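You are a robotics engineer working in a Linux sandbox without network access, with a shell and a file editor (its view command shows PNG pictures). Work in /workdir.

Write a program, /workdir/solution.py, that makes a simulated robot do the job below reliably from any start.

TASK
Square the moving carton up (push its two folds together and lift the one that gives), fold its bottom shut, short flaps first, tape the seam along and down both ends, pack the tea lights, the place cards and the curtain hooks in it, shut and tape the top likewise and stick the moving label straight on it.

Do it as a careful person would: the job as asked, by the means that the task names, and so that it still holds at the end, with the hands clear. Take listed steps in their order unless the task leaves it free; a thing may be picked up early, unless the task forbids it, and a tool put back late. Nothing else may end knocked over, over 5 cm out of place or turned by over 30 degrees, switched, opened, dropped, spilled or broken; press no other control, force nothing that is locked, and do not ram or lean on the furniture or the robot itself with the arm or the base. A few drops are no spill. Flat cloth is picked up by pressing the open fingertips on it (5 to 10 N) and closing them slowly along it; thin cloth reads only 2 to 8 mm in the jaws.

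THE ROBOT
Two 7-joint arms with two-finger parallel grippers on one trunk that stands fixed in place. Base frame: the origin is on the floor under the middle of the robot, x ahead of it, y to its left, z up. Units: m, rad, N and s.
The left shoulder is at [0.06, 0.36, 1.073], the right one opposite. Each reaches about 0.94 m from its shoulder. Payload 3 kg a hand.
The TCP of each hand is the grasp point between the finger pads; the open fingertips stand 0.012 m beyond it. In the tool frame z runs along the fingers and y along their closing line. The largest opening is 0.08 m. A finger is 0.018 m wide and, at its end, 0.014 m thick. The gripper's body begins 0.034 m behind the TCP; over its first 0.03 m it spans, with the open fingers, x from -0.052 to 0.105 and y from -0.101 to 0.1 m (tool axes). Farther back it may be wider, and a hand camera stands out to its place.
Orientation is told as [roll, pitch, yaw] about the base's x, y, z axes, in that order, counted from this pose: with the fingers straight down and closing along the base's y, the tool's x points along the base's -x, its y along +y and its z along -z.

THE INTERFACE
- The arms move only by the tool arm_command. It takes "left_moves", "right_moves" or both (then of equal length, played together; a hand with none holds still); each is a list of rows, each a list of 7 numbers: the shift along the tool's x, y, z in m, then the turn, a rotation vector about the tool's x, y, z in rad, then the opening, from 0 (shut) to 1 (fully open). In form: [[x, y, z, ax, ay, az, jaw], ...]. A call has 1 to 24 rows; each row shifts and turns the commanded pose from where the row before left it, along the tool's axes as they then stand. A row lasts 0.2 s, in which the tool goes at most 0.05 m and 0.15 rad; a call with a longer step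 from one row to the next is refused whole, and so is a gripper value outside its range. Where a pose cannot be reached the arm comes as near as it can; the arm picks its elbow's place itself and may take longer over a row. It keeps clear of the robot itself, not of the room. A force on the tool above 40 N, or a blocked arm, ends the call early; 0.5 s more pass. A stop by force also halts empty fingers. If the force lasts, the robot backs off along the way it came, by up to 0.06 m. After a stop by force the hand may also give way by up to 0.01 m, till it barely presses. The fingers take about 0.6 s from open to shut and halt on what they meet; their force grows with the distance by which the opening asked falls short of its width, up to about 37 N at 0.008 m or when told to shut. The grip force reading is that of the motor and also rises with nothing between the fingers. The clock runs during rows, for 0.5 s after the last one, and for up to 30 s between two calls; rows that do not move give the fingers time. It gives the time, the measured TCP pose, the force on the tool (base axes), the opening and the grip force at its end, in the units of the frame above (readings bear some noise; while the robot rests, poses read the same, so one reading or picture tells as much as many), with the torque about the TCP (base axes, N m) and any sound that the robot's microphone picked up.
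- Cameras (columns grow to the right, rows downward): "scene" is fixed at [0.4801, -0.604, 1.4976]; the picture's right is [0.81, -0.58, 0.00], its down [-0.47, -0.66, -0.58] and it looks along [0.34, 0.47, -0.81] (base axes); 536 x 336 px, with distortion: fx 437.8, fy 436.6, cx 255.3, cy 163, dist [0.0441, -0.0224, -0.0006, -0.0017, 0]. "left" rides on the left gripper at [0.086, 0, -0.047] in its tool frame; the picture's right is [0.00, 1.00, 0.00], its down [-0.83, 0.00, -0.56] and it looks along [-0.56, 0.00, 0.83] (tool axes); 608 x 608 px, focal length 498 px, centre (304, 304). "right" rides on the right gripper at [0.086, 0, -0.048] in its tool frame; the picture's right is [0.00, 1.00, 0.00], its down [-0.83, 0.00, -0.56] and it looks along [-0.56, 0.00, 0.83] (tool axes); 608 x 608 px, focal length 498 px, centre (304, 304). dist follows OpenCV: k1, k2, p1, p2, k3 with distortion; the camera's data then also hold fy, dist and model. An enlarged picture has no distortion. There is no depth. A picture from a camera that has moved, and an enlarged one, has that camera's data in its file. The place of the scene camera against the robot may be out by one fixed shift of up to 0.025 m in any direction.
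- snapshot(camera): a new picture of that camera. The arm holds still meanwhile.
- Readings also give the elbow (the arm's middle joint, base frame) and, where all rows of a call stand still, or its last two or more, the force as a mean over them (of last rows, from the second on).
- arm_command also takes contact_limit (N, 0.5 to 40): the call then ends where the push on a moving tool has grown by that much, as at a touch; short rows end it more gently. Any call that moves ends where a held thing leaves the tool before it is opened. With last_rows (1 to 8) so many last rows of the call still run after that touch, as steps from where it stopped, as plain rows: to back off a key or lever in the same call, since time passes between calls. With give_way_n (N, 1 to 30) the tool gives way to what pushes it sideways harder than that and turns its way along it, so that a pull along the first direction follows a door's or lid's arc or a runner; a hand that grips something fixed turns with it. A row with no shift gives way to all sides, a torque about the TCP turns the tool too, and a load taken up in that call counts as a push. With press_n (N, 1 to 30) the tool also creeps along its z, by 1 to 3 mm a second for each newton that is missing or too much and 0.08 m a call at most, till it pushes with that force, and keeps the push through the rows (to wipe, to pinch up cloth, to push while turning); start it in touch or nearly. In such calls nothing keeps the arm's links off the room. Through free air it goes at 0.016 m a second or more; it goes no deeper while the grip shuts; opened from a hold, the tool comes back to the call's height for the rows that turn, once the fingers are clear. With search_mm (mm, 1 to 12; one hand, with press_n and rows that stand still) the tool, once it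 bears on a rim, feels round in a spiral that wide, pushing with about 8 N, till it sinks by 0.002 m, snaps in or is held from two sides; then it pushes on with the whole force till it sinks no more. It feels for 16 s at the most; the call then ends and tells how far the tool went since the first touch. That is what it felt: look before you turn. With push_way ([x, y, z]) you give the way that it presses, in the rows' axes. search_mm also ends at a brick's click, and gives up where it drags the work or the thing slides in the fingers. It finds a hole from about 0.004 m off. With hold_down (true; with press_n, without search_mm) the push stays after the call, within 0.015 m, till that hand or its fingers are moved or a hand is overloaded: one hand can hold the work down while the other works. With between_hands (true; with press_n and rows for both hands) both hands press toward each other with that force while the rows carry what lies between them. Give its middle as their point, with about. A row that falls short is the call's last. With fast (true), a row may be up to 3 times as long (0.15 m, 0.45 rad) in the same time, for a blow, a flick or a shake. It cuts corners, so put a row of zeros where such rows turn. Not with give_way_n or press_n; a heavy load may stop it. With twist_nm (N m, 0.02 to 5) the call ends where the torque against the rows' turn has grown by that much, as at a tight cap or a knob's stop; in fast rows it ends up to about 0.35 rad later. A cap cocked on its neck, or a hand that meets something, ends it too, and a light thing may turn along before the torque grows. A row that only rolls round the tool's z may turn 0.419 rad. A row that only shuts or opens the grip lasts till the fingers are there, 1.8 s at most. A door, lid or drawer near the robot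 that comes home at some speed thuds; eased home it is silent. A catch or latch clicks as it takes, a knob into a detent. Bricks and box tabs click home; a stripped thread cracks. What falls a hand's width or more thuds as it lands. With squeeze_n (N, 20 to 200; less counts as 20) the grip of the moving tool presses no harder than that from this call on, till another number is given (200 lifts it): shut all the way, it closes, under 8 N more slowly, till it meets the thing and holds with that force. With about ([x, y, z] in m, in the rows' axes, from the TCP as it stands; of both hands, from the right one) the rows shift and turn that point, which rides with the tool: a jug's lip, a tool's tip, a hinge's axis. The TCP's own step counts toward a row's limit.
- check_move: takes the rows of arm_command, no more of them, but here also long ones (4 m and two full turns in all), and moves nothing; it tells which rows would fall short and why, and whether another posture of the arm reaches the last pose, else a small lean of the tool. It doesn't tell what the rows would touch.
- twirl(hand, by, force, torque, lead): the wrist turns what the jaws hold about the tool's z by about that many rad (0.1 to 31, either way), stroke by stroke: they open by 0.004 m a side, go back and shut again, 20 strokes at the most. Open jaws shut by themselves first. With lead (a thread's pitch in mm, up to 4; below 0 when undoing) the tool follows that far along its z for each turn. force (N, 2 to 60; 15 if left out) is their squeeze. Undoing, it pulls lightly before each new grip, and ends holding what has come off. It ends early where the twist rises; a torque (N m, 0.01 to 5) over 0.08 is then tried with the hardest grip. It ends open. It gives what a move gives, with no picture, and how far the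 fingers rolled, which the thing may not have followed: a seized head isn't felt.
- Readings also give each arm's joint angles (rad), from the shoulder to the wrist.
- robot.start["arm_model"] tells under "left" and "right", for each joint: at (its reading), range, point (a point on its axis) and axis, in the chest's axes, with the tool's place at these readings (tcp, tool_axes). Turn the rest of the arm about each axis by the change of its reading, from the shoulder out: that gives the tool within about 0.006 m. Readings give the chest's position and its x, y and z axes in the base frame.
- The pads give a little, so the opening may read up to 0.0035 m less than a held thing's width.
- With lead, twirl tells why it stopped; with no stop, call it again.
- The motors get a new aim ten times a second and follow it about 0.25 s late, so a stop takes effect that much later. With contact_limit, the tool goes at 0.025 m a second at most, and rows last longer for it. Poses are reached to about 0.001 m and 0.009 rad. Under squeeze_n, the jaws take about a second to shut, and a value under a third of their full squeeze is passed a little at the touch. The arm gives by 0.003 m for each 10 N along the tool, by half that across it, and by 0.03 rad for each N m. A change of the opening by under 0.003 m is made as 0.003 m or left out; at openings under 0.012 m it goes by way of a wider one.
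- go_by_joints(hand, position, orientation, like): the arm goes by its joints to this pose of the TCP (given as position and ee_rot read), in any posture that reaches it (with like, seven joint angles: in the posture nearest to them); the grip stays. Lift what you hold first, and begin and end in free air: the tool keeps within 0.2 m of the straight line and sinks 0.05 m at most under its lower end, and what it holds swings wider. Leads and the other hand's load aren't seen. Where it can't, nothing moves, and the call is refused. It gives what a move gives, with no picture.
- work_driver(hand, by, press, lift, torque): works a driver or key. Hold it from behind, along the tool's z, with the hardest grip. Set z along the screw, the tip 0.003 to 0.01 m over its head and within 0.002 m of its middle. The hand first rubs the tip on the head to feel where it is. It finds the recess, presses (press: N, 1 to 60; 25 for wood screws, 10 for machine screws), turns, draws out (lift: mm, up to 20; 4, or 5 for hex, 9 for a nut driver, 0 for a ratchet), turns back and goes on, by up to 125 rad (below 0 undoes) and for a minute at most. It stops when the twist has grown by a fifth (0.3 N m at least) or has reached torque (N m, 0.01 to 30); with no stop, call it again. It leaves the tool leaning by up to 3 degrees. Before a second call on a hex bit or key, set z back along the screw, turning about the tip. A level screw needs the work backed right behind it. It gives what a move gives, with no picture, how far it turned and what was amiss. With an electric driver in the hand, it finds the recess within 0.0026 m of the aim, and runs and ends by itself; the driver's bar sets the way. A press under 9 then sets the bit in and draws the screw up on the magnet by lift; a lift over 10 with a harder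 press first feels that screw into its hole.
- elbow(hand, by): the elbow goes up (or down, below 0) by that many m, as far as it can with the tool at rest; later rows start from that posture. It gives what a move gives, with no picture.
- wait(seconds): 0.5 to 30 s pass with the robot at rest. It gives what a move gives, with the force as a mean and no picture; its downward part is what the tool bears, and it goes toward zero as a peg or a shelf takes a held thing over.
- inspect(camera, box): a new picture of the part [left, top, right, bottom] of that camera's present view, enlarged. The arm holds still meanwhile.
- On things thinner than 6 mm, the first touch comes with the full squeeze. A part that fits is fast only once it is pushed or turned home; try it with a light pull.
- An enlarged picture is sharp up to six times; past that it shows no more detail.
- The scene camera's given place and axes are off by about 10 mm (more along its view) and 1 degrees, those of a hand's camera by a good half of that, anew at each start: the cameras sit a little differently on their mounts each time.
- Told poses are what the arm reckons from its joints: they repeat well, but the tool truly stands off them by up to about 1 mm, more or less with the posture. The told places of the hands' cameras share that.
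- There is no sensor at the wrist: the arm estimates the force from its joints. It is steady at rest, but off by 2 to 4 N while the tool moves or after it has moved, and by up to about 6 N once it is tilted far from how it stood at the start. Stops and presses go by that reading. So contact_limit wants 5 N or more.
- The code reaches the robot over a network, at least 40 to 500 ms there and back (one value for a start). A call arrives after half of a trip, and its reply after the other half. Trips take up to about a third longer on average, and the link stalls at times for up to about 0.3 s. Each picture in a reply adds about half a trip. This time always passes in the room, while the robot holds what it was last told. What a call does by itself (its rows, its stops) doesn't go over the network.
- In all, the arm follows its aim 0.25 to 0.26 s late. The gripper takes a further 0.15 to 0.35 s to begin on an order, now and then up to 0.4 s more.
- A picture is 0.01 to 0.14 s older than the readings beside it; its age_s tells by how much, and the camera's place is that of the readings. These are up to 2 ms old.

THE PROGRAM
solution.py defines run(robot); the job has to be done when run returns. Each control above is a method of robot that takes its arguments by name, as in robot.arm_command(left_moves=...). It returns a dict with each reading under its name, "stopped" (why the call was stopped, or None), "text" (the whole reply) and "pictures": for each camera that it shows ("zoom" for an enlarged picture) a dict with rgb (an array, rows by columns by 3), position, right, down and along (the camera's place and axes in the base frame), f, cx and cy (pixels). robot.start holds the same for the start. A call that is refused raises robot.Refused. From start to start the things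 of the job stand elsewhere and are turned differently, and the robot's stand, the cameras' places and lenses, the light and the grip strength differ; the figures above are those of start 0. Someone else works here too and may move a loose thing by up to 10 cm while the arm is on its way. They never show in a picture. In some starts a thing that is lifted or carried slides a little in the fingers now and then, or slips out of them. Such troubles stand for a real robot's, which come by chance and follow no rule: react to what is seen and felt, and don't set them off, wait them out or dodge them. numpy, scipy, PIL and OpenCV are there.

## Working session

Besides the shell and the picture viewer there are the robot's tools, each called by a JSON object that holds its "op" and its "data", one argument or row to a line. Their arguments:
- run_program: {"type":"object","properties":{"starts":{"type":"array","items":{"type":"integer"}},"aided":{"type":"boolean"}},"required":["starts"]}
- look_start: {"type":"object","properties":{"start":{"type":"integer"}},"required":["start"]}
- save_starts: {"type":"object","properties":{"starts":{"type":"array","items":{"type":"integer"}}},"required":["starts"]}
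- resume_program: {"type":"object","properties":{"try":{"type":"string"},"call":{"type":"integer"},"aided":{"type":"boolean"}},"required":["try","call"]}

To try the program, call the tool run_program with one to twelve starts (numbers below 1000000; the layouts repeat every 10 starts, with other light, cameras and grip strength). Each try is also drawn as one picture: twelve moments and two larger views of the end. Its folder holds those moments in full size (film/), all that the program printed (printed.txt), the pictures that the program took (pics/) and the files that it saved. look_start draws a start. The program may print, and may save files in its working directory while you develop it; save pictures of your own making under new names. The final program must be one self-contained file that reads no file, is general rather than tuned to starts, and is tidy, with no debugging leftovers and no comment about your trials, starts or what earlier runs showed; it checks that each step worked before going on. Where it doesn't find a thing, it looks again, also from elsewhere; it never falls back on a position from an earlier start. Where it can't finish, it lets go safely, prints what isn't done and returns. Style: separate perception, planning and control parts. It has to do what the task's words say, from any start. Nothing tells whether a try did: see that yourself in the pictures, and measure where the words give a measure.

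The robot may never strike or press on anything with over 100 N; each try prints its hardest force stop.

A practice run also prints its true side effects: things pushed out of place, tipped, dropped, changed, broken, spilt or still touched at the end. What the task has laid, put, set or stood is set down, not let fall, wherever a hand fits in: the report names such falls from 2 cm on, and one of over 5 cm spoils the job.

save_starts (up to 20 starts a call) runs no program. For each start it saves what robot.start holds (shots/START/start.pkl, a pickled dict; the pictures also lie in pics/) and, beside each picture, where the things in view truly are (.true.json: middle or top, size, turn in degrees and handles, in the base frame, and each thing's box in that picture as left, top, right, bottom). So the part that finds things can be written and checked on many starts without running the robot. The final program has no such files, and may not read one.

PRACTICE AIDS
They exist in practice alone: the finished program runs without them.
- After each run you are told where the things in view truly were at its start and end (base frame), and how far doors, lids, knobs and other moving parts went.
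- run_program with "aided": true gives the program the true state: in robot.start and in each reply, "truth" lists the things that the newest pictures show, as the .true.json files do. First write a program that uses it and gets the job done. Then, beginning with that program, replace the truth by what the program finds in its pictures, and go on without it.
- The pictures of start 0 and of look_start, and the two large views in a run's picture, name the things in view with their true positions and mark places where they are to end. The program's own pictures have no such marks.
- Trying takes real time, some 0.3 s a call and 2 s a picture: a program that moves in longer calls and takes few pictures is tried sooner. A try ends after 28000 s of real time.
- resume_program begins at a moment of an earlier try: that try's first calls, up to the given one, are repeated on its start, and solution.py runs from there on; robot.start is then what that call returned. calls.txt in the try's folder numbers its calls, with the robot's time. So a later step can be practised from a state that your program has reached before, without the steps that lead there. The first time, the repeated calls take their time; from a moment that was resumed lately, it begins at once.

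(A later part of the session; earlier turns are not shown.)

{"op": "run_program", "data": {
  "starts": [50,53,81,82,84,85,86,87],
  "aided": true
}}

```text
start 50: the program ran to its end; ended at 1132 s after 465 calls; force stops 0; side effects: none; picture: runs/092_start50/film.png
truly, at the start (base frame, m): moving carton middle [0.738, -0.127, 0.742], turned -94.0 degrees; tea lights middle [0.657, 0.07, 0.77], turned -7.0 degrees; moving carton inside top [0.693, -0.124, 0.823], turned -94.0 degrees; place cards middle [0.636, 0.19, 0.764], turned -93.0 degrees; curtain hooks middle [0.721, 0.186, 0.766], turned -84.0 degrees; moving label middle [0.851, 0.138, 0.824], turned -89.0 degrees; moving carton back bottom flap middle [0.637, -0.281, 0.751], turned to 0.0 degrees (shut 90.0, open 0.0); moving carton right bottom flap middle [0.639, -0.311, 0.745], turned to -0.0 degrees (shut 90.0, open 0.0); moving carton front bottom flap middle [0.647, -0.121, 0.742], turned to 0.0 degrees (shut 90.0, open 0.0); moving carton left bottom flap middle [0.652, -0.091, 0.748], turned to 0.0 degrees (shut 90.0, open 0.0); moving carton back wall middle [0.728, -0.286, 0.751], turned to 178.0 degrees (shut 90.0, open 0.0); moving carton right wall middle [0.726, -0.317, 0.745], turned to 2.0 degrees (shut 90.0, open 0.0); moving carton left wall middle [0.74, -0.097, 0.748], turned to 2.0 degrees (shut 90.0, open 0.0); moving carton back top flap middle [0.819, -0.292, 0.751], turned to 0.0 degrees (shut 90.0, open 0.0); moving carton right top flap middle [0.813, -0.322, 0.745], turned to -0.0 degrees (shut 90.0, open 0.0); black felt board middle [0.771, 0.147, 0.744], turned -89.0 degrees
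truly, at the end (base frame, m): moving carton middle [0.661, -0.141, 0.871], turned 175.0 degrees; tea lights middle [0.657, 0.07, 0.77], turned -7.0 degrees; moving carton inside top [0.653, -0.222, 0.916], turned 175.0 degrees; moving label middle [0.851, 0.138, 0.824], turned -89.0 degrees; moving carton front bottom flap middle [0.657, -0.181, 0.922], turned to 89.8 degrees (shut 90.0, open 0.0); moving carton right bottom flap middle [0.585, -0.215, 0.918], turned to 89.7 degrees (shut 90.0, open 0.0); red tape gun middle [0.772, -0.577, 0.769], turned -11.0 degrees; moving carton left bottom flap middle [0.726, -0.23, 0.918], turned to 89.7 degrees (shut 90.0, open 0.0); moving carton back bottom flap middle [0.654, -0.264, 0.923], turned to 89.4 degrees (shut 90.0, open 0.0); moving carton right wall middle [0.544, -0.212, 0.871], turned to 91.5 degrees (shut 90.0, open 0.0); moving carton left wall middle [0.767, -0.233, 0.871], turned to 91.5 degrees (shut 90.0, open 0.0); moving carton front top flap middle [0.661, -0.141, 0.78], turned to 0.6 degrees (shut 90.0, open 0.0); moving carton back wall middle [0.65, -0.304, 0.871], turned to 88.5 degrees (shut 90.0, open 0.0); moving carton right top flap middle [0.544, -0.212, 0.784], turned to -0.0 degrees (shut 90.0, open 0.0); moving carton back top flap middle [0.65, -0.303, 0.78], turned to 1.0 degrees (shut 90.0, open 0.0); black felt board middle [0.771, 0.147, 0.744], turned -89.0 degrees
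truly, parts that move: moving carton back bottom flap turns from 90 (shut) to 0 (open) degrees: 0 at the start, -4.5 to 90.3 on the way, 89.4 at the end; moving carton right bottom flap turns from 90 (shut) to 0 (open) degrees: -0 at the start, -0 to 97.5 on the way, 89.7 at the end; moving carton front bottom flap turns from 90 (shut) to 0 (open) degrees: 0 at the start, -0.5 to 90.3 on the way, 89.8 at the end; moving carton left bottom flap turns from 90 (shut) to 0 (open) degrees: 0 at the start, 0 to 98.2 on the way, 89.7 at the end; moving carton back wall turns from 90 (shut) to 0 (open) degrees: 178 at the start, 45 to 178 on the way, 88.5 at the end; moving carton right wall turns from 90 (shut) to 0 (open) degrees: 2 at the start, 2 to 135 on the way, 91.5 at the end; moving carton left wall turns from 90 (shut) to 0 (open) degrees: 2 at the start, 2 to 135 on the way, 91.5 at the end; moving carton back top flap turns from 90 (shut) to 0 (open) degrees: 0 at the start, 0 to 4.5 on the way, 1 at the end
FAILED | Could not tape the bottom: the strip did not stick all the way | Could not tape the bottom: the strip did not stick all the way | Could not tape the bottom: the strip did not stick all the way | Could not tape the bottom: the strip did not stick all the way | Could not tape the bottom: the strip did not stick all the way

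start 53: the program ran to its end; ended at 1722 s after 680 calls; force stops 0; side effects: none; picture: runs/092_start53/film.png
truly, at the start (base frame, m): moving carton middle [0.714, -0.177, 0.742], turned -83.0 degrees; tea lights middle [0.664, 0.078, 0.77], turned -12.0 degrees; moving carton inside top [0.67, -0.183, 0.823], turned -83.0 degrees; place cards middle [0.652, 0.199, 0.764], turned -98.0 degrees; curtain hooks middle [0.736, 0.189, 0.766], turned -89.0 degrees; moving label middle [0.863, 0.13, 0.824], turned -94.0 degrees; black felt board middle [0.784, 0.145, 0.744], turned -94.0 degrees; moving carton left bottom flap middle [0.624, -0.158, 0.748], turned to 0.0 degrees (shut 90.0, open 0.0); moving carton front bottom flap middle [0.624, -0.188, 0.742], turned to 0.0 degrees (shut 90.0, open 0.0); moving carton back bottom flap middle [0.642, -0.347, 0.751], turned to 0.0 degrees (shut 90.0, open 0.0); moving carton left wall middle [0.711, -0.147, 0.748], turned to 2.0 degrees (shut 90.0, open 0.0); moving carton right bottom flap middle [0.65, -0.376, 0.745], turned to -0.0 degrees (shut 90.0, open 0.0); label feeder middle [0.889, 0.128, 0.786], turned -94.0 degrees; moving carton back wall middle [0.733, -0.336, 0.751], turned to 178.0 degrees (shut 90.0, open 0.0); moving carton right wall middle [0.737, -0.366, 0.745], turned to 2.0 degrees (shut 90.0, open 0.0); moving carton left top flap middle [0.798, -0.137, 0.748], turned to 0.0 degrees (shut 90.0, open 0.0)
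truly, at the end (base frame, m): moving carton middle [0.676, -0.142, 0.792], turned -4.0 degrees; moving label middle [0.863, 0.13, 0.824], turned -94.0 degrees; red tape gun middle [0.748, -0.646, 0.769], turned -4.0 degrees; moving carton front top flap middle [0.673, -0.183, 0.843], turned to 89.9 degrees (shut 90.0, open 0.0); moving carton left top flap middle [0.599, -0.219, 0.839], turned to 89.7 degrees (shut 90.0, open 0.0); moving carton right top flap middle [0.741, -0.229, 0.839], turned to 89.7 degrees (shut 90.0, open 0.0); moving carton back top flap middle [0.668, -0.265, 0.843], turned to 89.6 degrees (shut 90.0, open 0.0); moving carton left wall middle [0.559, -0.216, 0.792], turned to 90.0 degrees (shut 90.0, open 0.0); moving carton right wall middle [0.782, -0.232, 0.792], turned to 90.0 degrees (shut 90.0, open 0.0); moving carton back wall middle [0.665, -0.306, 0.792], turned to 90.0 degrees (shut 90.0, open 0.0); black felt board middle [0.784, 0.145, 0.744], turned -94.0 degrees; label feeder middle [0.889, 0.128, 0.786], turned -94.0 degrees
truly, parts that move: moving carton left bottom flap turns from 90 (shut) to 0 (open) degrees: 0 at the start, 0 to 97.3 on the way, 89.7 at the end; moving carton front bottom flap turns from 90 (shut) to 0 (open) degrees: 0 at the start, 0 to 90.3 on the way, 90 at the end; moving carton back bottom flap turns from 90 (shut) to 0 (open) degrees: 0 at the start, -5.9 to 90.3 on the way, 90 at the end; moving carton left wall turns from 90 (shut) to 0 (open) degrees: 2 at the start, 2 to 135 on the way, 90 at the end; moving carton right bottom flap turns from 90 (shut) to 0 (open) degrees: -0 at the start, -0 to 97.2 on the way, 89.7 at the end; moving carton back wall turns from 90 (shut) to 0 (open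) degrees: 178 at the start, 45 to 178 on the way, 90 at the end; moving carton right wall turns from 90 (shut) to 0 (open) degrees: 2 at the start, 2 to 135 on the way, 90 at the end; moving carton left top flap turns from 90 (shut) to 0 (open) degrees: 0 at the start, 0 to 96.6 on the way, 89.7 at the end
FAILED | Could not tape the top: the strip did not stick all the way | Could not tape the top: the strip did not stick all the way | Could not tape the top: the strip did not stick all the way | Could not tape the top: the strip did not stick all the way | Could not tape the top: the strip did not stick all the way

start 81: the program ran to its end; ended at 1877 s after 740 calls; force stops 0; side effects: none; picture: runs/092_start81/film.png
truly, at the start (base frame, m): moving carton middle [0.736, -0.14, 0.742], turned -93.0 degrees; tea lights middle [0.671, 0.053, 0.77], turned -6.0 degrees; moving carton inside top [0.691, -0.138, 0.823], turned -93.0 degrees; place cards middle [0.647, 0.172, 0.764], turned -92.0 degrees; curtain hooks middle [0.732, 0.171, 0.766], turned -83.0 degrees; moving label middle [0.864, 0.126, 0.824], turned -88.0 degrees; moving carton back bottom flap middle [0.636, -0.295, 0.751], turned to 0.0 degrees (shut 90.0, open 0.0); moving carton right bottom flap middle [0.639, -0.325, 0.745], turned to -0.0 degrees (shut 90.0, open 0.0); moving carton front bottom flap middle [0.645, -0.135, 0.742], turned to 0.0 degrees (shut 90.0, open 0.0); moving carton back wall middle [0.727, -0.3, 0.751], turned to 178.0 degrees (shut 90.0, open 0.0); moving carton left bottom flap middle [0.65, -0.105, 0.748], turned to 0.0 degrees (shut 90.0, open 0.0); moving carton right wall middle [0.726, -0.33, 0.745], turned to 2.0 degrees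 (shut 90.0, open 0.0); moving carton left wall middle [0.738, -0.11, 0.748], turned to 2.0 degrees (shut 90.0, open 0.0); moving carton back top flap middle [0.819, -0.305, 0.751], turned to 0.0 degrees (shut 90.0, open 0.0); moving carton right top flap middle [0.813, -0.335, 0.745], turned to -0.0 degrees (shut 90.0, open 0.0); moving carton front top flap middle [0.827, -0.145, 0.742], turned to 0.0 degrees (shut 90.0, open 0.0)
truly, at the end (base frame, m): moving carton middle [0.676, -0.144, 0.792], turned -3.0 degrees; moving label middle [0.864, 0.126, 0.824], turned -88.0 degrees; red tape gun middle [0.718, -0.661, 0.769], turned -29.0 degrees; moving carton front top flap middle [0.674, -0.184, 0.843], turned to 90.0 degrees (shut 90.0, open 0.0); moving carton left top flap middle [0.601, -0.222, 0.839], turned to 89.7 degrees (shut 90.0, open 0.0); moving carton right top flap middle [0.743, -0.228, 0.839], turned to 89.7 degrees (shut 90.0, open 0.0); moving carton back top flap middle [0.67, -0.266, 0.843], turned to 89.8 degrees (shut 90.0, open 0.0); moving carton left wall middle [0.56, -0.22, 0.792], turned to 89.9 degrees (shut 90.0, open 0.0); moving carton right wall middle [0.784, -0.23, 0.792], turned to 89.9 degrees (shut 90.0, open 0.0); moving carton back wall middle [0.668, -0.307, 0.792], turned to 90.1 degrees (shut 90.0, open 0.0); black felt board middle [0.783, 0.133, 0.744], turned -88.0 degrees; label feeder middle [0.89, 0.127, 0.786], turned -88.0 degrees
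truly, parts that move: moving carton back bottom flap turns from 90 (shut) to 0 (open) degrees: 0 at the start, -4.7 to 90.3 on the way, 90 at the end; moving carton right bottom flap turns from 90 (shut) to 0 (open) degrees: -0 at the start, -0 to 97.2 on the way, 89.7 at the end; moving carton front bottom flap turns from 90 (shut) to 0 (open) degrees: 0 at the start, -1.4 to 90.3 on the way, 90 at the end; moving carton back wall turns from 90 (shut) to 0 (open) degrees: 178 at the start, 45 to 178 on the way, 90.1 at the end; moving carton left bottom flap turns from 90 (shut) to 0 (open) degrees: 0 at the start, 0 to 97 on the way, 89.7 at the end; moving carton right wall turns from 90 (shut) to 0 (open) degrees: 2 at the start, 2 to 135 on the way, 89.9 at the end; moving carton left wall turns from 90 (shut) to 0 (open) degrees: 2 at the start, 2 to 135 on the way, 89.9 at the end; moving carton back top flap turns from 90 (shut) to 0 (open) degrees: 0 at the start, -61 to 90.3 on the way, 89.8 at the end
FAILED | Could not tape the bottom: the strip did not stick all the way | Could not tape the top: the strip did not stick all the way | Could not tape the top: the strip did not stick all the way | Could not tape the top: the strip did not stick all the way | Could not tape the top: the strip did not stick all the way

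start 82: the program ran to its end; ended at 934 s after 372 calls; force stops 0; side effects: none; picture: runs/092_start82/film.png
truly, at the start (base frame, m): moving carton middle [0.755, -0.23, 0.742], turned -90.0 degrees; tea lights middle [0.65, -0.03, 0.77], turned -8.0 degrees; moving carton inside top [0.71, -0.23, 0.823], turned -90.0 degrees; place cards middle [0.63, 0.09, 0.764], turned -94.0 degrees; curtain hooks middle [0.715, 0.085, 0.766], turned -85.0 degrees; moving label middle [0.845, 0.035, 0.824], turned -90.0 degrees; moving carton back bottom flap middle [0.664, -0.39, 0.751], turned to 0.0 degrees (shut 90.0, open 0.0); moving carton right bottom flap middle [0.667, -0.42, 0.745], turned to -0.0 degrees (shut 90.0, open 0.0); moving carton front bottom flap middle [0.664, -0.23, 0.742], turned to 0.0 degrees (shut 90.0, open 0.0); moving carton left bottom flap middle [0.667, -0.2, 0.748], turned to 0.0 degrees (shut 90.0, open 0.0); moving carton back wall middle [0.755, -0.39, 0.751], turned to 178.0 degrees (shut 90.0, open 0.0); moving carton right wall middle [0.755, -0.421, 0.745], turned to 2.0 degrees (shut 90.0, open 0.0); moving carton left wall middle [0.755, -0.2, 0.748], turned to 2.0 degrees (shut 90.0, open 0.0); moving carton back top flap middle [0.846, -0.39, 0.751], turned to 0.0 degrees (shut 90.0, open 0.0); black felt board middle [0.765, 0.045, 0.744], turned -90.0 degrees; moving carton right top flap middle [0.842, -0.42, 0.745], turned to -0.0 degrees (shut 90.0, open 0.0)
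truly, at the end (base frame, m): moving carton middle [0.664, -0.141, 0.871], turned -167.0 degrees; tea lights middle [0.65, -0.03, 0.77], turned -8.0 degrees; moving carton inside top [0.682, -0.221, 0.916], turned -167.0 degrees; place cards middle [0.63, 0.09, 0.764], turned -94.0 degrees; curtain hooks middle [0.715, 0.085, 0.766], turned -85.0 degrees; moving label middle [0.845, 0.035, 0.824], turned -90.0 degrees; red tape gun middle [0.623, -0.78, 0.769], turned -22.0 degrees; moving carton front bottom flap middle [0.673, -0.181, 0.922], turned to 90.0 degrees (shut 90.0, open 0.0); moving carton right bottom flap middle [0.615, -0.234, 0.918], turned to 89.7 degrees (shut 90.0, open 0.0); moving carton right wall middle [0.576, -0.245, 0.871], turned to 92.0 degrees (shut 90.0, open 0.0); moving carton back bottom flap middle [0.697, -0.26, 0.922], turned to 89.6 degrees (shut 90.0, open 0.0); moving carton left bottom flap middle [0.755, -0.206, 0.918], turned to 89.7 degrees (shut 90.0, open 0.0)
truly, parts that move: moving carton back bottom flap turns from 90 (shut) to 0 (open) degrees: 0 at the start, -4.1 to 90.3 on the way, 89.6 at the end; moving carton right bottom flap turns from 90 (shut) to 0 (open) degrees: -0 at the start, -0 to 96.8 on the way, 89.7 at the end; moving carton front bottom flap turns from 90 (shut) to 0 (open) degrees: 0 at the start, -1.1 to 90.3 on the way, 90 at the end; moving carton left bottom flap turns from 90 (shut) to 0 (open) degrees: 0 at the start, 0 to 96.6 on the way, 89.7 at the end; moving carton back wall turns from 90 (shut) to 0 (open) degrees: 178 at the start, 45 to 178 on the way, 88 at the end; moving carton right wall turns from 90 (shut) to 0 (open) degrees: 2 at the start, 2 to 135 on the way, 92 at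 the end; moving carton left wall turns from 90 (shut) to 0 (open) degrees: 2 at the start, 2 to 135 on the way, 92 at the end; moving carton back top flap turns from 90 (shut) to 0 (open) degrees: 0 at the start, 0 to 4.6 on the way, 0.6 at the end
FAILED | Could not tape the bottom: the strip did not stick all the way | Could not tape the bottom: the arm stopped: stopped in row 8 (right hand): the held thing  | Could not tape the bottom: the strip did not stick all the way | Could not tape the bottom: the strip did not stick all the way | Could not tape the bottom: the right hand fell short by 0.036 m and 11 degrees

start 84: the program ran to its end; ended at 900 s after 359 calls; force stops 0; side effects: none; picture: runs/092_start84/film.png
truly, at the start (base frame, m): moving carton middle [0.797, -0.275, 0.742], turned -94.0 degrees; tea lights middle [0.705, -0.086, 0.77], turned -3.0 degrees; moving carton inside top [0.752, -0.272, 0.823], turned -94.0 degrees; place cards middle [0.674, 0.031, 0.764], turned -89.0 degrees; curtain hooks middle [0.759, 0.034, 0.766], turned -80.0 degrees; moving label middle [0.893, -0.003, 0.824], turned -85.0 degrees; moving carton back bottom flap middle [0.695, -0.428, 0.751], turned to 0.0 degrees (shut 90.0, open 0.0); moving carton right bottom flap middle [0.697, -0.459, 0.745], turned to -0.0 degrees (shut 90.0, open 0.0); moving carton front bottom flap middle [0.705, -0.269, 0.742], turned to 0.0 degrees (shut 90.0, open 0.0); moving carton left bottom flap middle [0.711, -0.239, 0.748], turned to 0.0 degrees (shut 90.0, open 0.0); moving carton back wall middle [0.786, -0.435, 0.751], turned to 178.0 degrees (shut 90.0, open 0.0); moving carton left wall middle [0.799, -0.245, 0.748], turned to 2.0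 degrees (shut 90.0, open 0.0)
truly, at the end (base frame, m): moving carton middle [0.673, -0.199, 0.792], turned -2.0 degrees; tea lights middle [0.772, -0.08, 0.77], turned -115.0 degrees; moving carton inside top [0.67, -0.281, 0.748], turned -2.0 degrees; place cards middle [0.674, 0.031, 0.764], turned -89.0 degrees; curtain hooks middle [0.759, 0.034, 0.766], turned -80.0 degrees; moving label middle [0.893, -0.003, 0.824], turned -85.0 degrees; moving carton back top flap middle [0.666, -0.382, 0.879], turned to -28.7 degrees (shut 90.0, open 0.0); moving carton left top flap middle [0.558, -0.276, 0.88], turned to 0.0 degrees (shut 90.0, open 0.0); moving carton front top flap middle [0.674, -0.179, 0.879], turned to -28.6 degrees (shut 90.0, open 0.0)
truly, parts that move: moving carton back bottom flap turns from 90 (shut) to 0 (open) degrees: 0 at the start, -4.1 to 90.3 on the way, 89.9 at the end; moving carton right bottom flap turns from 90 (shut) to 0 (open) degrees: -0 at the start, -0 to 97.2 on the way, 89.7 at the end; moving carton front bottom flap turns from 90 (shut) to 0 (open) degrees: 0 at the start, -0.1 to 90.3 on the way, 90 at the end; moving carton left bottom flap turns from 90 (shut) to 0 (open) degrees: 0 at the start, 0 to 97.2 on the way, 89.7 at the end; moving carton back wall turns from 90 (shut) to 0 (open) degrees: 178 at the start, 45 to 178 on the way, 90.2 at the end; moving carton left wall turns from 90 (shut) to 0 (open) degrees: 2 at the start, 2 to 135 on the way, 89.8 at the end; moving carton back top flap turns from 90 (shut) to 0 (open) degrees: 0 at the start, -59.5 to 4.1 on the way, -28.7 at the end; moving carton front top flap turns from 90 (shut) to 0 (open) degrees: 0 at the start, -59.2 to 3 on the way,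 -28.6 at the end
FAILED | Could not pack the tea lights: something is in the way of the hand | Could not pack the tea lights: the right hand cannot get at the tea lights | Could not pack the tea lights: the right hand cannot get at the tea lights | Could not pack the tea lights: the right hand cannot get at the tea lights | Could not pack the tea lights: the right hand cannot get at the tea lights

start 85: the program ran to its end; ended at 842 s after 368 calls; force stops 1, the hardest at 40 N; side effects: none; picture: runs/092_start85/film.png
truly, at the start (base frame, m): moving carton middle [0.721, -0.081, 0.742], turned -79.0 degrees; tea lights middle [0.681, 0.113, 0.77], turned -5.0 degrees; moving carton inside top [0.677, -0.089, 0.823], turned -79.0 degrees; place cards middle [0.655, 0.232, 0.764], turned -91.0 degrees; curtain hooks middle [0.74, 0.231, 0.766], turned -82.0 degrees; moving label middle [0.872, 0.188, 0.824], turned -87.0 degrees; moving carton back bottom flap middle [0.662, -0.255, 0.751], turned to 0.0 degrees (shut 90.0, open 0.0); moving carton back wall middle [0.752, -0.238, 0.751], turned to 178.0 degrees (shut 90.0, open 0.0); moving carton front bottom flap middle [0.632, -0.098, 0.742], turned to 0.0 degrees (shut 90.0, open 0.0); moving carton left bottom flap middle [0.63, -0.067, 0.748], turned to 0.0 degrees (shut 90.0, open 0.0); moving carton left wall middle [0.716, -0.051, 0.748], turned to 2.0 degrees (shut 90.0, open 0.0); moving carton back top flap middle [0.841, -0.22, 0.751], turned to 0.0 degrees (shut 90.0, open 0.0); red tape gun middle [0.748, -0.439, 0.769], turned -24.0 degrees; moving carton front top flap middle [0.811, -0.063, 0.742], turned to 0.0 degrees (shut 90.0, open 0.0); moving carton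 left top flap middle [0.801, -0.034, 0.748], turned to 0.0 degrees (shut 90.0, open 0.0); black felt board middle [0.792, 0.194, 0.744], turned -87.0 degrees
truly, at the end (base frame, m): moving carton middle [0.656, -0.142, 0.871], turned 175.0 degrees; tea lights middle [0.681, 0.113, 0.77], turned -5.0 degrees; moving carton inside top [0.649, -0.224, 0.916], turned 175.0 degrees; place cards middle [0.655, 0.232, 0.764], turned -91.0 degrees; curtain hooks middle [0.74, 0.231, 0.766], turned -82.0 degrees; moving label middle [0.872, 0.188, 0.824], turned -87.0 degrees; moving carton front bottom flap middle [0.653, -0.183, 0.922], turned to 89.9 degrees (shut 90.0, open 0.0); moving carton right bottom flap middle [0.581, -0.216, 0.918], turned to 89.7 degrees (shut 90.0, open 0.0); moving carton right wall middle [0.541, -0.214, 0.871], turned to 91.9 degrees (shut 90.0, open 0.0); moving carton back bottom flap middle [0.651, -0.265, 0.922], turned to 89.7 degrees (shut 90.0, open 0.0); moving carton left bottom flap middle [0.723, -0.231, 0.918], turned to 89.7 degrees (shut 90.0, open 0.0)
truly, parts that move: moving carton back bottom flap turns from 90 (shut) to 0 (open) degrees: 0 at the start, -4.2 to 90.3 on the way, 89.7 at the end; moving carton back wall turns from 90 (shut) to 0 (open) degrees: 178 at the start, 45 to 178 on the way, 88.1 at the end; moving carton front bottom flap turns from 90 (shut) to 0 (open) degrees: 0 at the start, -0.2 to 90.3 on the way, 89.9 at the end; moving carton left bottom flap turns from 90 (shut) to 0 (open) degrees: 0 at the start, 0 to 97.2 on the way, 89.7 at the end; moving carton left wall turns from 90 (shut) to 0 (open) degrees: 2 at the start, 2 to 135 on the way, 91.9 at the end; moving carton back top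 flap turns from 90 (shut) to 0 (open) degrees: 0 at the start, -0.1 to 4 on the way, 0.9 at the end; moving carton front top flap turns from 90 (shut) to 0 (open) degrees: 0 at the start, -0.8 to 1.8 on the way, 0.4 at the end; moving carton left top flap turns from 90 (shut) to 0 (open) degrees: 0 at the start, 0 to 1 on the way, 1 at the end
FAILED | Could not tape the bottom: the strip did not stick all the way | Could not tape the bottom: the strip did not stick all the way | Could not tape the bottom: the strip did not stick all the way | Could not tape the bottom: the arm stopped: stopped in row 3 (right hand): the force on th | Could not tape the bottom: the tape gun cannot be seen

start 86: the program ran to its end; ended at 1129 s after 465 calls; force stops 0; side effects: none; picture: runs/092_start86/film.png
truly, at the start (base frame, m): moving carton middle [0.717, -0.151, 0.742], turned -67.0 degrees; tea lights middle [0.668, 0.057, 0.77], turned -5.0 degrees; moving carton inside top [0.676, -0.168, 0.823], turned -67.0 degrees; place cards middle [0.642, 0.176, 0.764], turned -91.0 degrees; curtain hooks middle [0.727, 0.175, 0.766], turned -82.0 degrees; moving label middle [0.859, 0.132, 0.824], turned -87.0 degrees; moving carton front bottom flap middle [0.633, -0.186, 0.742], turned to 0.0 degrees (shut 90.0, open 0.0); moving carton left bottom flap middle [0.625, -0.157, 0.748], turned to 0.0 degrees (shut 90.0, open 0.0); moving carton back bottom flap middle [0.694, -0.334, 0.751], turned to 0.0 degrees (shut 90.0, open 0.0); moving carton left wall middle [0.706, -0.123, 0.748], turned to 2.0 degrees (shut 90.0, open 0.0); moving carton back wall middle [0.779, -0.299, 0.751], turned to 178.0 degrees (shut 90.0, open 0.0); black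 felt board middle [0.779, 0.138, 0.744], turned -87.0 degrees; moving carton left top flap middle [0.787, -0.09, 0.748], turned to 0.0 degrees (shut 90.0, open 0.0); moving carton front top flap middle [0.802, -0.116, 0.742], turned to 0.0 degrees (shut 90.0, open 0.0); red tape gun middle [0.771, -0.497, 0.769], turned 10.0 degrees; label feeder middle [0.885, 0.133, 0.786], turned -87.0 degrees
truly, at the end (base frame, m): moving carton middle [0.659, -0.141, 0.871], turned 175.0 degrees; tea lights middle [0.668, 0.057, 0.77], turned -5.0 degrees; moving carton inside top [0.652, -0.223, 0.916], turned 175.0 degrees; place cards middle [0.642, 0.176, 0.764], turned -91.0 degrees; curtain hooks middle [0.727, 0.175, 0.766], turned -82.0 degrees; moving label middle [0.859, 0.132, 0.824], turned -87.0 degrees; moving carton front bottom flap middle [0.656, -0.182, 0.922], turned to 89.8 degrees (shut 90.0, open 0.0); moving carton right bottom flap middle [0.584, -0.216, 0.918], turned to 89.7 degrees (shut 90.0, open 0.0); red tape gun middle [0.789, -0.645, 0.769], turned 14.0 degrees; moving carton left bottom flap middle [0.726, -0.23, 0.918], turned to 89.7 degrees (shut 90.0, open 0.0); moving carton back bottom flap middle [0.654, -0.264, 0.923], turned to 89.4 degrees (shut 90.0, open 0.0); moving carton right wall middle [0.543, -0.214, 0.871], turned to 91.7 degrees (shut 90.0, open 0.0); moving carton left wall middle [0.766, -0.233, 0.871], turned to 91.7 degrees (shut 90.0, open 0.0); moving carton front top flap middle [0.659, -0.142, 0.78], turned to 0.3 degrees (shut 90.0, open 0.0); moving carton back wall middle [0.65, -0.305, 0.871], turned to 88.3 degrees (shut 90.0, open 0.0); moving carton right top flap middle [0.543, -0.213, 0.784], turned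 to -0.0 degrees (shut 90.0, open 0.0)
truly, parts that move: moving carton front bottom flap turns from 90 (shut) to 0 (open) degrees: 0 at the start, -0.1 to 90.3 on the way, 89.8 at the end; moving carton left bottom flap turns from 90 (shut) to 0 (open) degrees: 0 at the start, 0 to 97.9 on the way, 89.7 at the end; moving carton back bottom flap turns from 90 (shut) to 0 (open) degrees: 0 at the start, -4.1 to 90.3 on the way, 89.4 at the end; moving carton left wall turns from 90 (shut) to 0 (open) degrees: 2 at the start, 2 to 135 on the way, 91.7 at the end; moving carton back wall turns from 90 (shut) to 0 (open) degrees: 178 at the start, 45 to 178 on the way, 88.3 at the end; moving carton left top flap turns from 90 (shut) to 0 (open) degrees: 0 at the start, 0 to 0 on the way, 0 at the end; moving carton front top flap turns from 90 (shut) to 0 (open) degrees: 0 at the start, -0.8 to 1.9 on the way, 0.3 at the end; moving carton back top flap turns from 90 (shut) to 0 (open) degrees: 0 at the start, -0.1 to 4.6 on the way, 1.3 at the end
FAILED | Could not tape the bottom: the strip did not stick all the way | Could not tape the bottom: the strip did not stick all the way | Could not tape the bottom: the strip did not stick all the way | Could not tape the bottom: the strip did not stick all the way | Could not tape the bottom: the strip did not stick all the way

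start 87: the program ran to its end; ended at 1059 s after 427 calls; force stops 0; side effects: none; picture: runs/092_start87/film.png
truly, at the start (base frame, m): moving carton middle [0.733, -0.237, 0.742], turned -98.0 degrees; tea lights middle [0.66, -0.034, 0.77], turned -4.0 degrees; moving carton inside top [0.689, -0.231, 0.823], turned -98.0 degrees; place cards middle [0.632, 0.085, 0.764], turned -90.0 degrees; curtain hooks middle [0.718, 0.085, 0.766], turned -81.0 degrees; moving label middle [0.851, 0.044, 0.824], turned -86.0 degrees; moving carton back bottom flap middle [0.621, -0.383, 0.751], turned to 0.0 degrees (shut 90.0, open 0.0); moving carton right bottom flap middle [0.621, -0.414, 0.745], turned to -0.0 degrees (shut 90.0, open 0.0); moving carton back wall middle [0.711, -0.396, 0.751], turned to 178.0 degrees (shut 90.0, open 0.0); moving carton front bottom flap middle [0.643, -0.225, 0.742], turned to 0.0 degrees (shut 90.0, open 0.0); moving carton right wall middle [0.707, -0.426, 0.745], turned to 2.0 degrees (shut 90.0, open 0.0); moving carton left bottom flap middle [0.651, -0.196, 0.748], turned to 0.0 degrees (shut 90.0, open 0.0); black felt board middle [0.77, 0.049, 0.744], turned -86.0 degrees; moving carton left wall middle [0.737, -0.208, 0.748], turned to 2.0 degrees (shut 90.0, open 0.0); moving carton back top flap middle [0.802, -0.408, 0.751], turned to 0.0 degrees (shut 90.0, open 0.0); label feeder middle [0.877, 0.046, 0.786], turned -86.0 degrees
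truly, at the end (base frame, m): moving carton middle [0.648, -0.17, 0.871], turned -175.0 degrees; tea lights middle [0.66, -0.034, 0.77], turned -4.0 degrees; moving carton inside top [0.656, -0.252, 0.916], turned -175.0 degrees; place cards middle [0.632, 0.085, 0.764], turned -90.0 degrees; curtain hooks middle [0.718, 0.085, 0.766], turned -81.0 degrees; red tape gun middle [0.76, -0.741, 0.769], turned 24.0 degrees; moving carton front bottom flap middle [0.652, -0.211, 0.922], turned to 89.9 degrees (shut 90.0, open 0.0); moving carton right bottom flap middle [0.587, -0.256, 0.918], turned to 89.7 degrees (shut 90.0, open 0.0); moving carton right wall middle [0.547, -0.262, 0.871], turned to 91.8 degrees (shut 90.0, open 0.0); moving carton back bottom flap middle [0.664, -0.292, 0.923], turned to 89.4 degrees (shut 90.0, open 0.0); moving carton left bottom flap middle [0.729, -0.247, 0.918], turned to 89.7 degrees (shut 90.0, open 0.0)
truly, parts that move: moving carton back bottom flap turns from 90 (shut) to 0 (open) degrees: 0 at the start, -5.2 to 90.3 on the way, 89.4 at the end; moving carton right bottom flap turns from 90 (shut) to 0 (open) degrees: -0 at the start, -0 to 98.2 on the way, 89.7 at the end; moving carton back wall turns from 90 (shut) to 0 (open) degrees: 178 at the start, 45 to 178 on the way, 88.2 at the end; moving carton front bottom flap turns from 90 (shut) to 0 (open) degrees: 0 at the start, -0.2 to 90.3 on the way, 89.9 at the end; moving carton right wall turns from 90 (shut) to 0 (open) degrees: 2 at the start, 2 to 135 on the way, 91.8 at the end; moving carton left bottom flap turns from 90 (shut) to 0 (open) degrees: 0 at the start, 0 to 99.2 on the way, 89.7 at the end; moving carton left wall turns from 90 (shut) to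 0 (open) degrees: 2 at the start, 2 to 135 on the way, 91.8 at the end; moving carton back top flap turns from 90 (shut) to 0 (open) degrees: 0 at the start, -0.6 to 3.6 on the way, 1.1 at the end
FAILED | Could not tape the bottom: the strip did not stick all the way | Could not tape the bottom: the strip did not stick all the way | Could not tape the bottom: the strip did not stick all the way | Could not tape the bottom: the tape did not part | Could not tape the bottom: the tape did not part
```

```bash
cd /workdir && for s in 50 86; do echo "--- $s"; awk '/^== 8 /,/^== 9 /' runs/092_start$s/log.txt | head -56 | cut -c1-150; done
```

```text
--- 50
== 8 tape the bottom (call 133, 367 s)
  tape gun p37 r0.12 s0.75 moved (2 0 0.6) err (1 2 0.7)
   #139 take:1538  gap 0.0221 
  held gun p38 s0.73 [ 0.  -1.3 -1.4] -0.4 true [-0.  -0.1 -0.2] -0.2
  carton p39 s0.56 (0.660 -0.225 0.871|-5) moved (1 -2 0.4) c92 [86 86 46 48] err (3 -2 -0.1) c+0 [-2, -2, -6, -2] tilt 90
   #150 start_tape:1771  l F[ 0  1 14] e[ 0 -1  7] 
   #151 start_tape:1773  l F[ 1  1 14] e[ 0 -1  7] 
   #152 draw_gun:1762  l F[-1  2 15] e[-1 -1  8] 
   #153 draw_gun:1762  l F[-2  2 15] e[-1 -1  8] rip
   #154 draw_gun:1762  l F[-3  2 15] e[-2 -1  7] rip
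   #155 draw_gun:1762  l F[ 0  1 14] e[ 0 -1  7] r F[ 4 -2  8] e[1 0 6] rip
   #156 press_gun:1757  l F[ 0  2 14] e[ 0 -1  7] rip
  carton p40 s0.56 (0.661 -0.223 0.871|-6) moved (1 3 -0.7) c91 [90 90 90 90] err (3 1 -0.8) c-1 [0, 0, 0, 0] tilt 90
   #161 finish_tape:1784  l F[-1  3 11] e[ 0 -1  8] 
   #162 press_gun:1757  l F[-1  4 12] e[ 0 -1  8] 
   #164 press_gun:1757  l F[-1  4 12] e[ 0 -1  8] snap
   #166 press_gun:1757  l F[-1  4 12] e[ 0 -1  8] 
   #167 press_gun:1757  l F[-1  3 12] e[ 0 -1  8] r LIM4 q[-0.3 -0.6 0.2 2.9 1.7 1.4 -0.4] 
   #168 press_gun:1757  l F[ 0  3 11] e[ 0 -1  8] r LIM4 q[-0.3 -0.6 0.2 3.  1.7 1.4 -0.3] 
   #169 draw_gun:1762  l F[-1  3 11] e[ 0 -1  8] r LIM4 q[-0.3 -0.5 0.2 3.  1.7 1.4 -0.4] 
   #170 press_gun:1757  l F[ 0  3 11] e[ 0 -1  8] r LIM4 q[-0.3 -0.5 0.2 2.9 1.7 1.4 -0.4] 
   #171 draw_gun:1762  l F[ 0  3 11] e[ 0 -1  8] r LIM4 q[-0.3 -0.4 0.2 2.9 1.8 1.4 -0.5] rip
   #172 draw_gun:1762  l F[ 0  3 11] e[ 0 -1  8] r F[-1  1  7] e[ 0 -1  2] r LIM4 q[-0.3 -0.3 0.2 2.9 1.8 1.4 -0.6] 
   #173 finish_tape:1792  l F[ 0  3 12] e[ 0 -1  8] rip snap
   !! #176 the strip did not stick all the way ['tape:1814'] [ 0.5  0.5  0.1  1.5  0.3  1.  -1.2] [ 0.3 -0.1 -0.8  2.1  1.3  1.7  0.1]
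Could not tape the bottom: the strip did not stick all the way
  carton p41,42 s0.52 (0.658 -0.222 0.871|-5) moved (-3 1 0.5) c91 [90 90 90 90] err (0 1 -0.3) c-1 [0, 0, 0, 0] tilt 90
  tape gun p43 r0.12 s0.74 moved (3 -0 0.4) err (-1 -0 0.0)
   #195 take:1538  gap 0.0221 
  held gun p44 s0.73 [-0.  -1.  -2.6] -0.5 true [ 0.   0.  -0.5] -0.2
  carton p45 s0.53 (0.660 -0.223 0.871|-7) moved (2 -1 -1.2) c92 [90 90 90 90] err (2 0 -1.5) c+0 [0, 0, 0, 0] tilt 90
   #206 start_tape:1771  l F[-1  0 13] e[0 0 8] 
   #207 start_tape:1773  l F[-1  0 12] e[0 0 8] 
   #208 draw_gun:1762  l F[-2  0 13] e[-1  0  8] 
   #209 draw_gun:1762  l F[-3  1 13] e[-1 -1  8] rip
   #210 draw_gun:1762  l F[-4  1 13] e[-1 -1  8] rip
   #211 draw_gun:1762  l F[-2  1 12] e[ 0 -1  8] r F[ 7 -2  1] e[ 2 -1  2] rip
   #212 press_gun:1757  l F[-2  2 11] e[ 0 -1  8] rip
  carton p46 s0.57 (0.658 -0.223 0.871|-6) moved (-2 -0 0.5) c93 [90 90 90 90] err (1 1 -1.1) c+1 [0, 0, 0, 0] tilt 90
   #217 finish_tape:1784  l F[-5  2 12] e[ 0 -1  8] 
   #218 press_gun:1757  l F[-5  2 12] e[ 0 -1  8] 
   #220 press_gun:1757  l F[-4  2 12] e[ 0 -1  8] 
   #222 press_gun:1757  l F[-4  2 11] e[ 0 -1  8] snap
   #223 press_gun:1757  l F[-4  2 11] e[ 0 -1  8] r LIM4 q[-0.3 -0.6 0.2 2.9 1.7 1.4 -0.4] 
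   #224 press_gun:1757  l F[-4  2 11] e[ 0 -1  8] r LIM4 q[-0.3 -0.6 0.2 3.  1.7 1.4 -0.3] 
   #225 draw_gun:1762  l F[-4  2 11] e[ 0 -1  8] r LIM4 q[-0.3 -0.6 0.2 3.  1.7 1.4 -0.4] 
   #226 press_gun:1757  l F[-4  2 11] e[ 0 -1  8] r LIM4 q[-0.3 -0.5 0.2 3.  1.8 1.4 -0.4] 
   #227 draw_gun:1762  l F[-3  2 11] e[ 0 -1  8] r F[ 0 -1  8] e[0 0 1] r LIM4 q[-0.3 -0.4 0.2 2.9 1.8 1.4 -0.5] rip
   #228 draw_gun:1762  l F[-3  2 11] e[ 0 -1  8] r F[ 0 -2  8] e[1 0 2] r LIM4 q[-0.3 -0.3 0.2 2.9 1.8 1.4 -0.6] 
   #229 finish_tape:1792  l F[-4  2 11] e[ 1 -1  8] rip snap
   !! #232 the strip did not stick all the way ['tape:1814'] [ 0.5  0.5  0.1  1.5  0.3  1.  -1.2] [ 0.3 -0.1 -0.8  2.1  1.3  1.7  0.1]
Could not tape the bottom: the strip did not stick all the way
  carton p47,48 s0.51 (0.659 -0.223 0.871|-5) moved (1 -0 0.7) c93 [90 90 90 90] err (3 1 -0.4) c+1 [0, 0, 0, 0] tilt 90
  tape gun p49 r0.12 s0.73 moved (3 -3 -0.2) err (-1 -1 -0.2)
   #251 take:1538  gap 0.0221 
  held gun p50 s0.73 [-0.  -0.1 -2.3] -0.5 true [-0.   0.5  0.1] -0.0
--- 86
== 8 tape the bottom (call 133, 367 s)
  tape gun p37 r0.12 s0.64 moved (1 2 1.0) err (2 2 1.0)
   #139 take:1538  gap 0.0218 
  held gun p38 s0.80 [ 0.  -1.5 -1. ] -0.1 true [ 0.  -1.9  0.1] 0.3
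  carton p39 s0.65 (0.658 -0.223 0.871|-5) moved (1 -0 -0.8) c92 [86 86 47 49] err (1 -0 -0.9) c-0 [-2, -2, -6, 0] tilt 90
   #150 start_tape:1771  l F[ 1  1 10] e[ 0 -1  7] 
   #151 start_tape:1773  l F[ 0  1 11] e[ 0 -1  7] 
   #152 draw_gun:1762  l F[-1  1 12] e[-1 -1  7] r F[ 7  2 -2] e[ 2 -1  0] 
   #153 draw_gun:1762  l F[-3  2 12] e[-1 -1  7] r F[ 6  4 -4] e[ 1 -1  0] rip
   #154 draw_gun:1762  l F[-3  2 12] e[-1 -1  7] r F[ 6  3 -4] e[1 0 0] rip
   #155 draw_gun:1762  l F[ 0  0 11] e[ 0 -1  7] r F[5 2 7] e[0 0 3] rip
   #156 press_gun:1757  l F[ 0  0 12] e[ 0 -1  7] 
  carton p40 s0.62 (0.658 -0.222 0.871|-5) moved (0 1 -0.1) c91 [90 90 90 90] err (3 -0 0.0) c-1 [0, 0, 0, 0] tilt 90
   #161 finish_tape:1784  l F[-2  2 10] e[ 0 -1  7] 
   #162 press_gun:1757  l F[-2  2 10] e[ 0 -1  7] rip
   #164 press_gun:1757  l F[-2  2 10] e[ 0 -1  7] 
   #166 press_gun:1757  l F[-1  1 10] e[ 0 -1  7] 
   #167 press_gun:1757  l F[-2  1 10] e[ 0 -1  7] r LIM4 q[-0.5 -0.6 0.4 2.9 1.7 1.6 -0.4] snap
   #168 press_gun:1757  l F[-1  1  9] e[ 0 -1  7] r LIM4 q[-0.5 -0.6 0.4 3.  1.7 1.6 -0.4] 
   #169 draw_gun:1762  l F[-1  1  9] e[ 0 -1  7] r LIM4 q[-0.5 -0.6 0.4 3.  1.8 1.6 -0.4] 
   #170 press_gun:1757  l F[-2  1 10] e[ 0 -1  7] r LIM4 q[-0.5 -0.5 0.4 2.9 1.7 1.6 -0.4] 
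   #171 draw_gun:1762  l F[-1  1  9] e[ 0 -1  7] r F[-1  2  7] e[0 1 3] r LIM4 q[-0.5 -0.4 0.4 2.9 1.8 1.5 -0.6] rip
   #172 draw_gun:1762  l F[-1  1  9] e[ 0 -1  7] r F[0 2 7] e[0 0 3] r LIM4 q[-0.5 -0.3 0.4 2.9 1.8 1.5 -0.6] 
   #173 finish_tape:1792  l F[-1  1  9] e[ 0 -1  7] rip snap
   !! #176 the strip did not stick all the way ['tape:1814'] [ 0.5  0.5  0.1  1.5  0.3  1.  -1.2] [ 0.3 -0.1 -0.8  2.1  1.3  1.7  0.1]
Could not tape the bottom: the strip did not stick all the way
  carton p41,42 s0.56 (0.657 -0.222 0.871|-5) moved (-2 -0 0.3) c91 [90 90 90 90] err (1 -0 0.3) c-1 [0, 0, 0, 0] tilt 90
  tape gun p43 r0.12 s0.79 moved (2 1 0.4) err (1 1 0.3)
   #195 take:1538  gap 0.0218 
  held gun p44 s0.78 [ 0.  -1.2 -1.6] -0.3 true [-0.  -1.8 -3.4] -0.7
  carton p45 s0.55 (0.658 -0.222 0.871|-5) moved (2 0 -0.2) c91 [90 90 90 90] err (3 -0 0.1) c-1 [0, 0, 0, 0] tilt 90
   #206 start_tape:1771  l F[ 0  0 10] e[ 0 -1  7] 
   #207 start_tape:1773  l F[ 0 -1 10] e[ 0 -1  7] 
   #208 draw_gun:1762  l F[-3  1 11] e[-1 -1  7] r F[ 7  2 -2] e[ 2 -2  1] rip
   #209 draw_gun:1762  l F[-4  1 11] e[-1 -1  7] r F[ 8  2 -3] e[ 2 -1  0] rip
   #210 draw_gun:1762  l F[-4  0 11] e[-1 -1  7] rip
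   #211 draw_gun:1762  l F[-2  0 10] e[ 0 -1  7] r F[4 3 5] e[1 0 3] rip
   #212 press_gun:1757  l F[-2  0 10] e[ 0 -1  7] rip
  carton p46 s0.58 (0.656 -0.222 0.871|-5) moved (-2 -0 0.2) c92 [90 90 90 90] err (1 0 0.2) c+0 [0, 0, 0, 0] tilt 90
   #217 finish_tape:1784  l F[-3  1 10] e[ 0 -1  8] 
   #218 press_gun:1757  l F[-3  1 10] e[ 0 -1  8] 
   #220 press_gun:1757  l F[-3  1  9] e[ 0 -1  8] rip snap
   #222 press_gun:1757  l F[-3  1  9] e[ 0 -1  8] 
   #223 press_gun:1757  l F[-2  0  9] e[ 0 -1  8] r LIM4 q[-0.5 -0.6 0.4 2.9 1.7 1.6 -0.4] snap
   #224 press_gun:1757  l F[-2  1  9] e[ 0 -1  8] r LIM4 q[-0.5 -0.6 0.4 3.  1.7 1.6 -0.4] 
   #225 draw_gun:1762  l F[-3  1 10] e[ 0 -1  8] r LIM4 q[-0.5 -0.6 0.4 3.  1.8 1.6 -0.4] 
   #226 press_gun:1757  l F[-3  1  9] e[ 0 -1  8] r LIM4 q[-0.5 -0.5 0.4 3.  1.8 1.6 -0.5] 
   #227 draw_gun:1762  l F[-2  0  9] e[ 0 -1  8] r F[1 3 8] e[0 0 2] r LIM4 q[-0.5 -0.4 0.4 2.9 1.7 1.5 -0.6] rip
   #228 draw_gun:1762  l F[-2  0  9] e[ 0 -1  8] r F[1 2 6] e[ 0 -1  3] r LIM4 q[-0.5 -0.3 0.4 2.9 1.7 1.5 -0.7] 
   #229 finish_tape:1792  l F[-2  1  9] e[ 0 -1  8] rip snap
   !! #232 the strip did not stick all the way ['tape:1814'] [ 0.5  0.5  0.1  1.5  0.3  1.  -1.2] [ 0.3 -0.1 -0.8  2.2  1.3  1.7  0.1]
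Could not tape the bottom: the strip did not stick all the way
  carton p47,48 s0.54 (0.657 -0.222 0.871|-5) moved (1 0 0.0) c92 [90 90 90 90] err (2 1 0.2) c-0 [0, 0, 0, 0] tilt 90
  tape gun p49 r0.12 s0.80 moved (1 1 0.3) err (1 2 0.6)
   #251 take:1538  gap 0.0218 
  held gun p50 s0.79 [ 0.  -1.3 -1. ] -0.1 true [ 0.  -1.6 -1.6] -0.1
```

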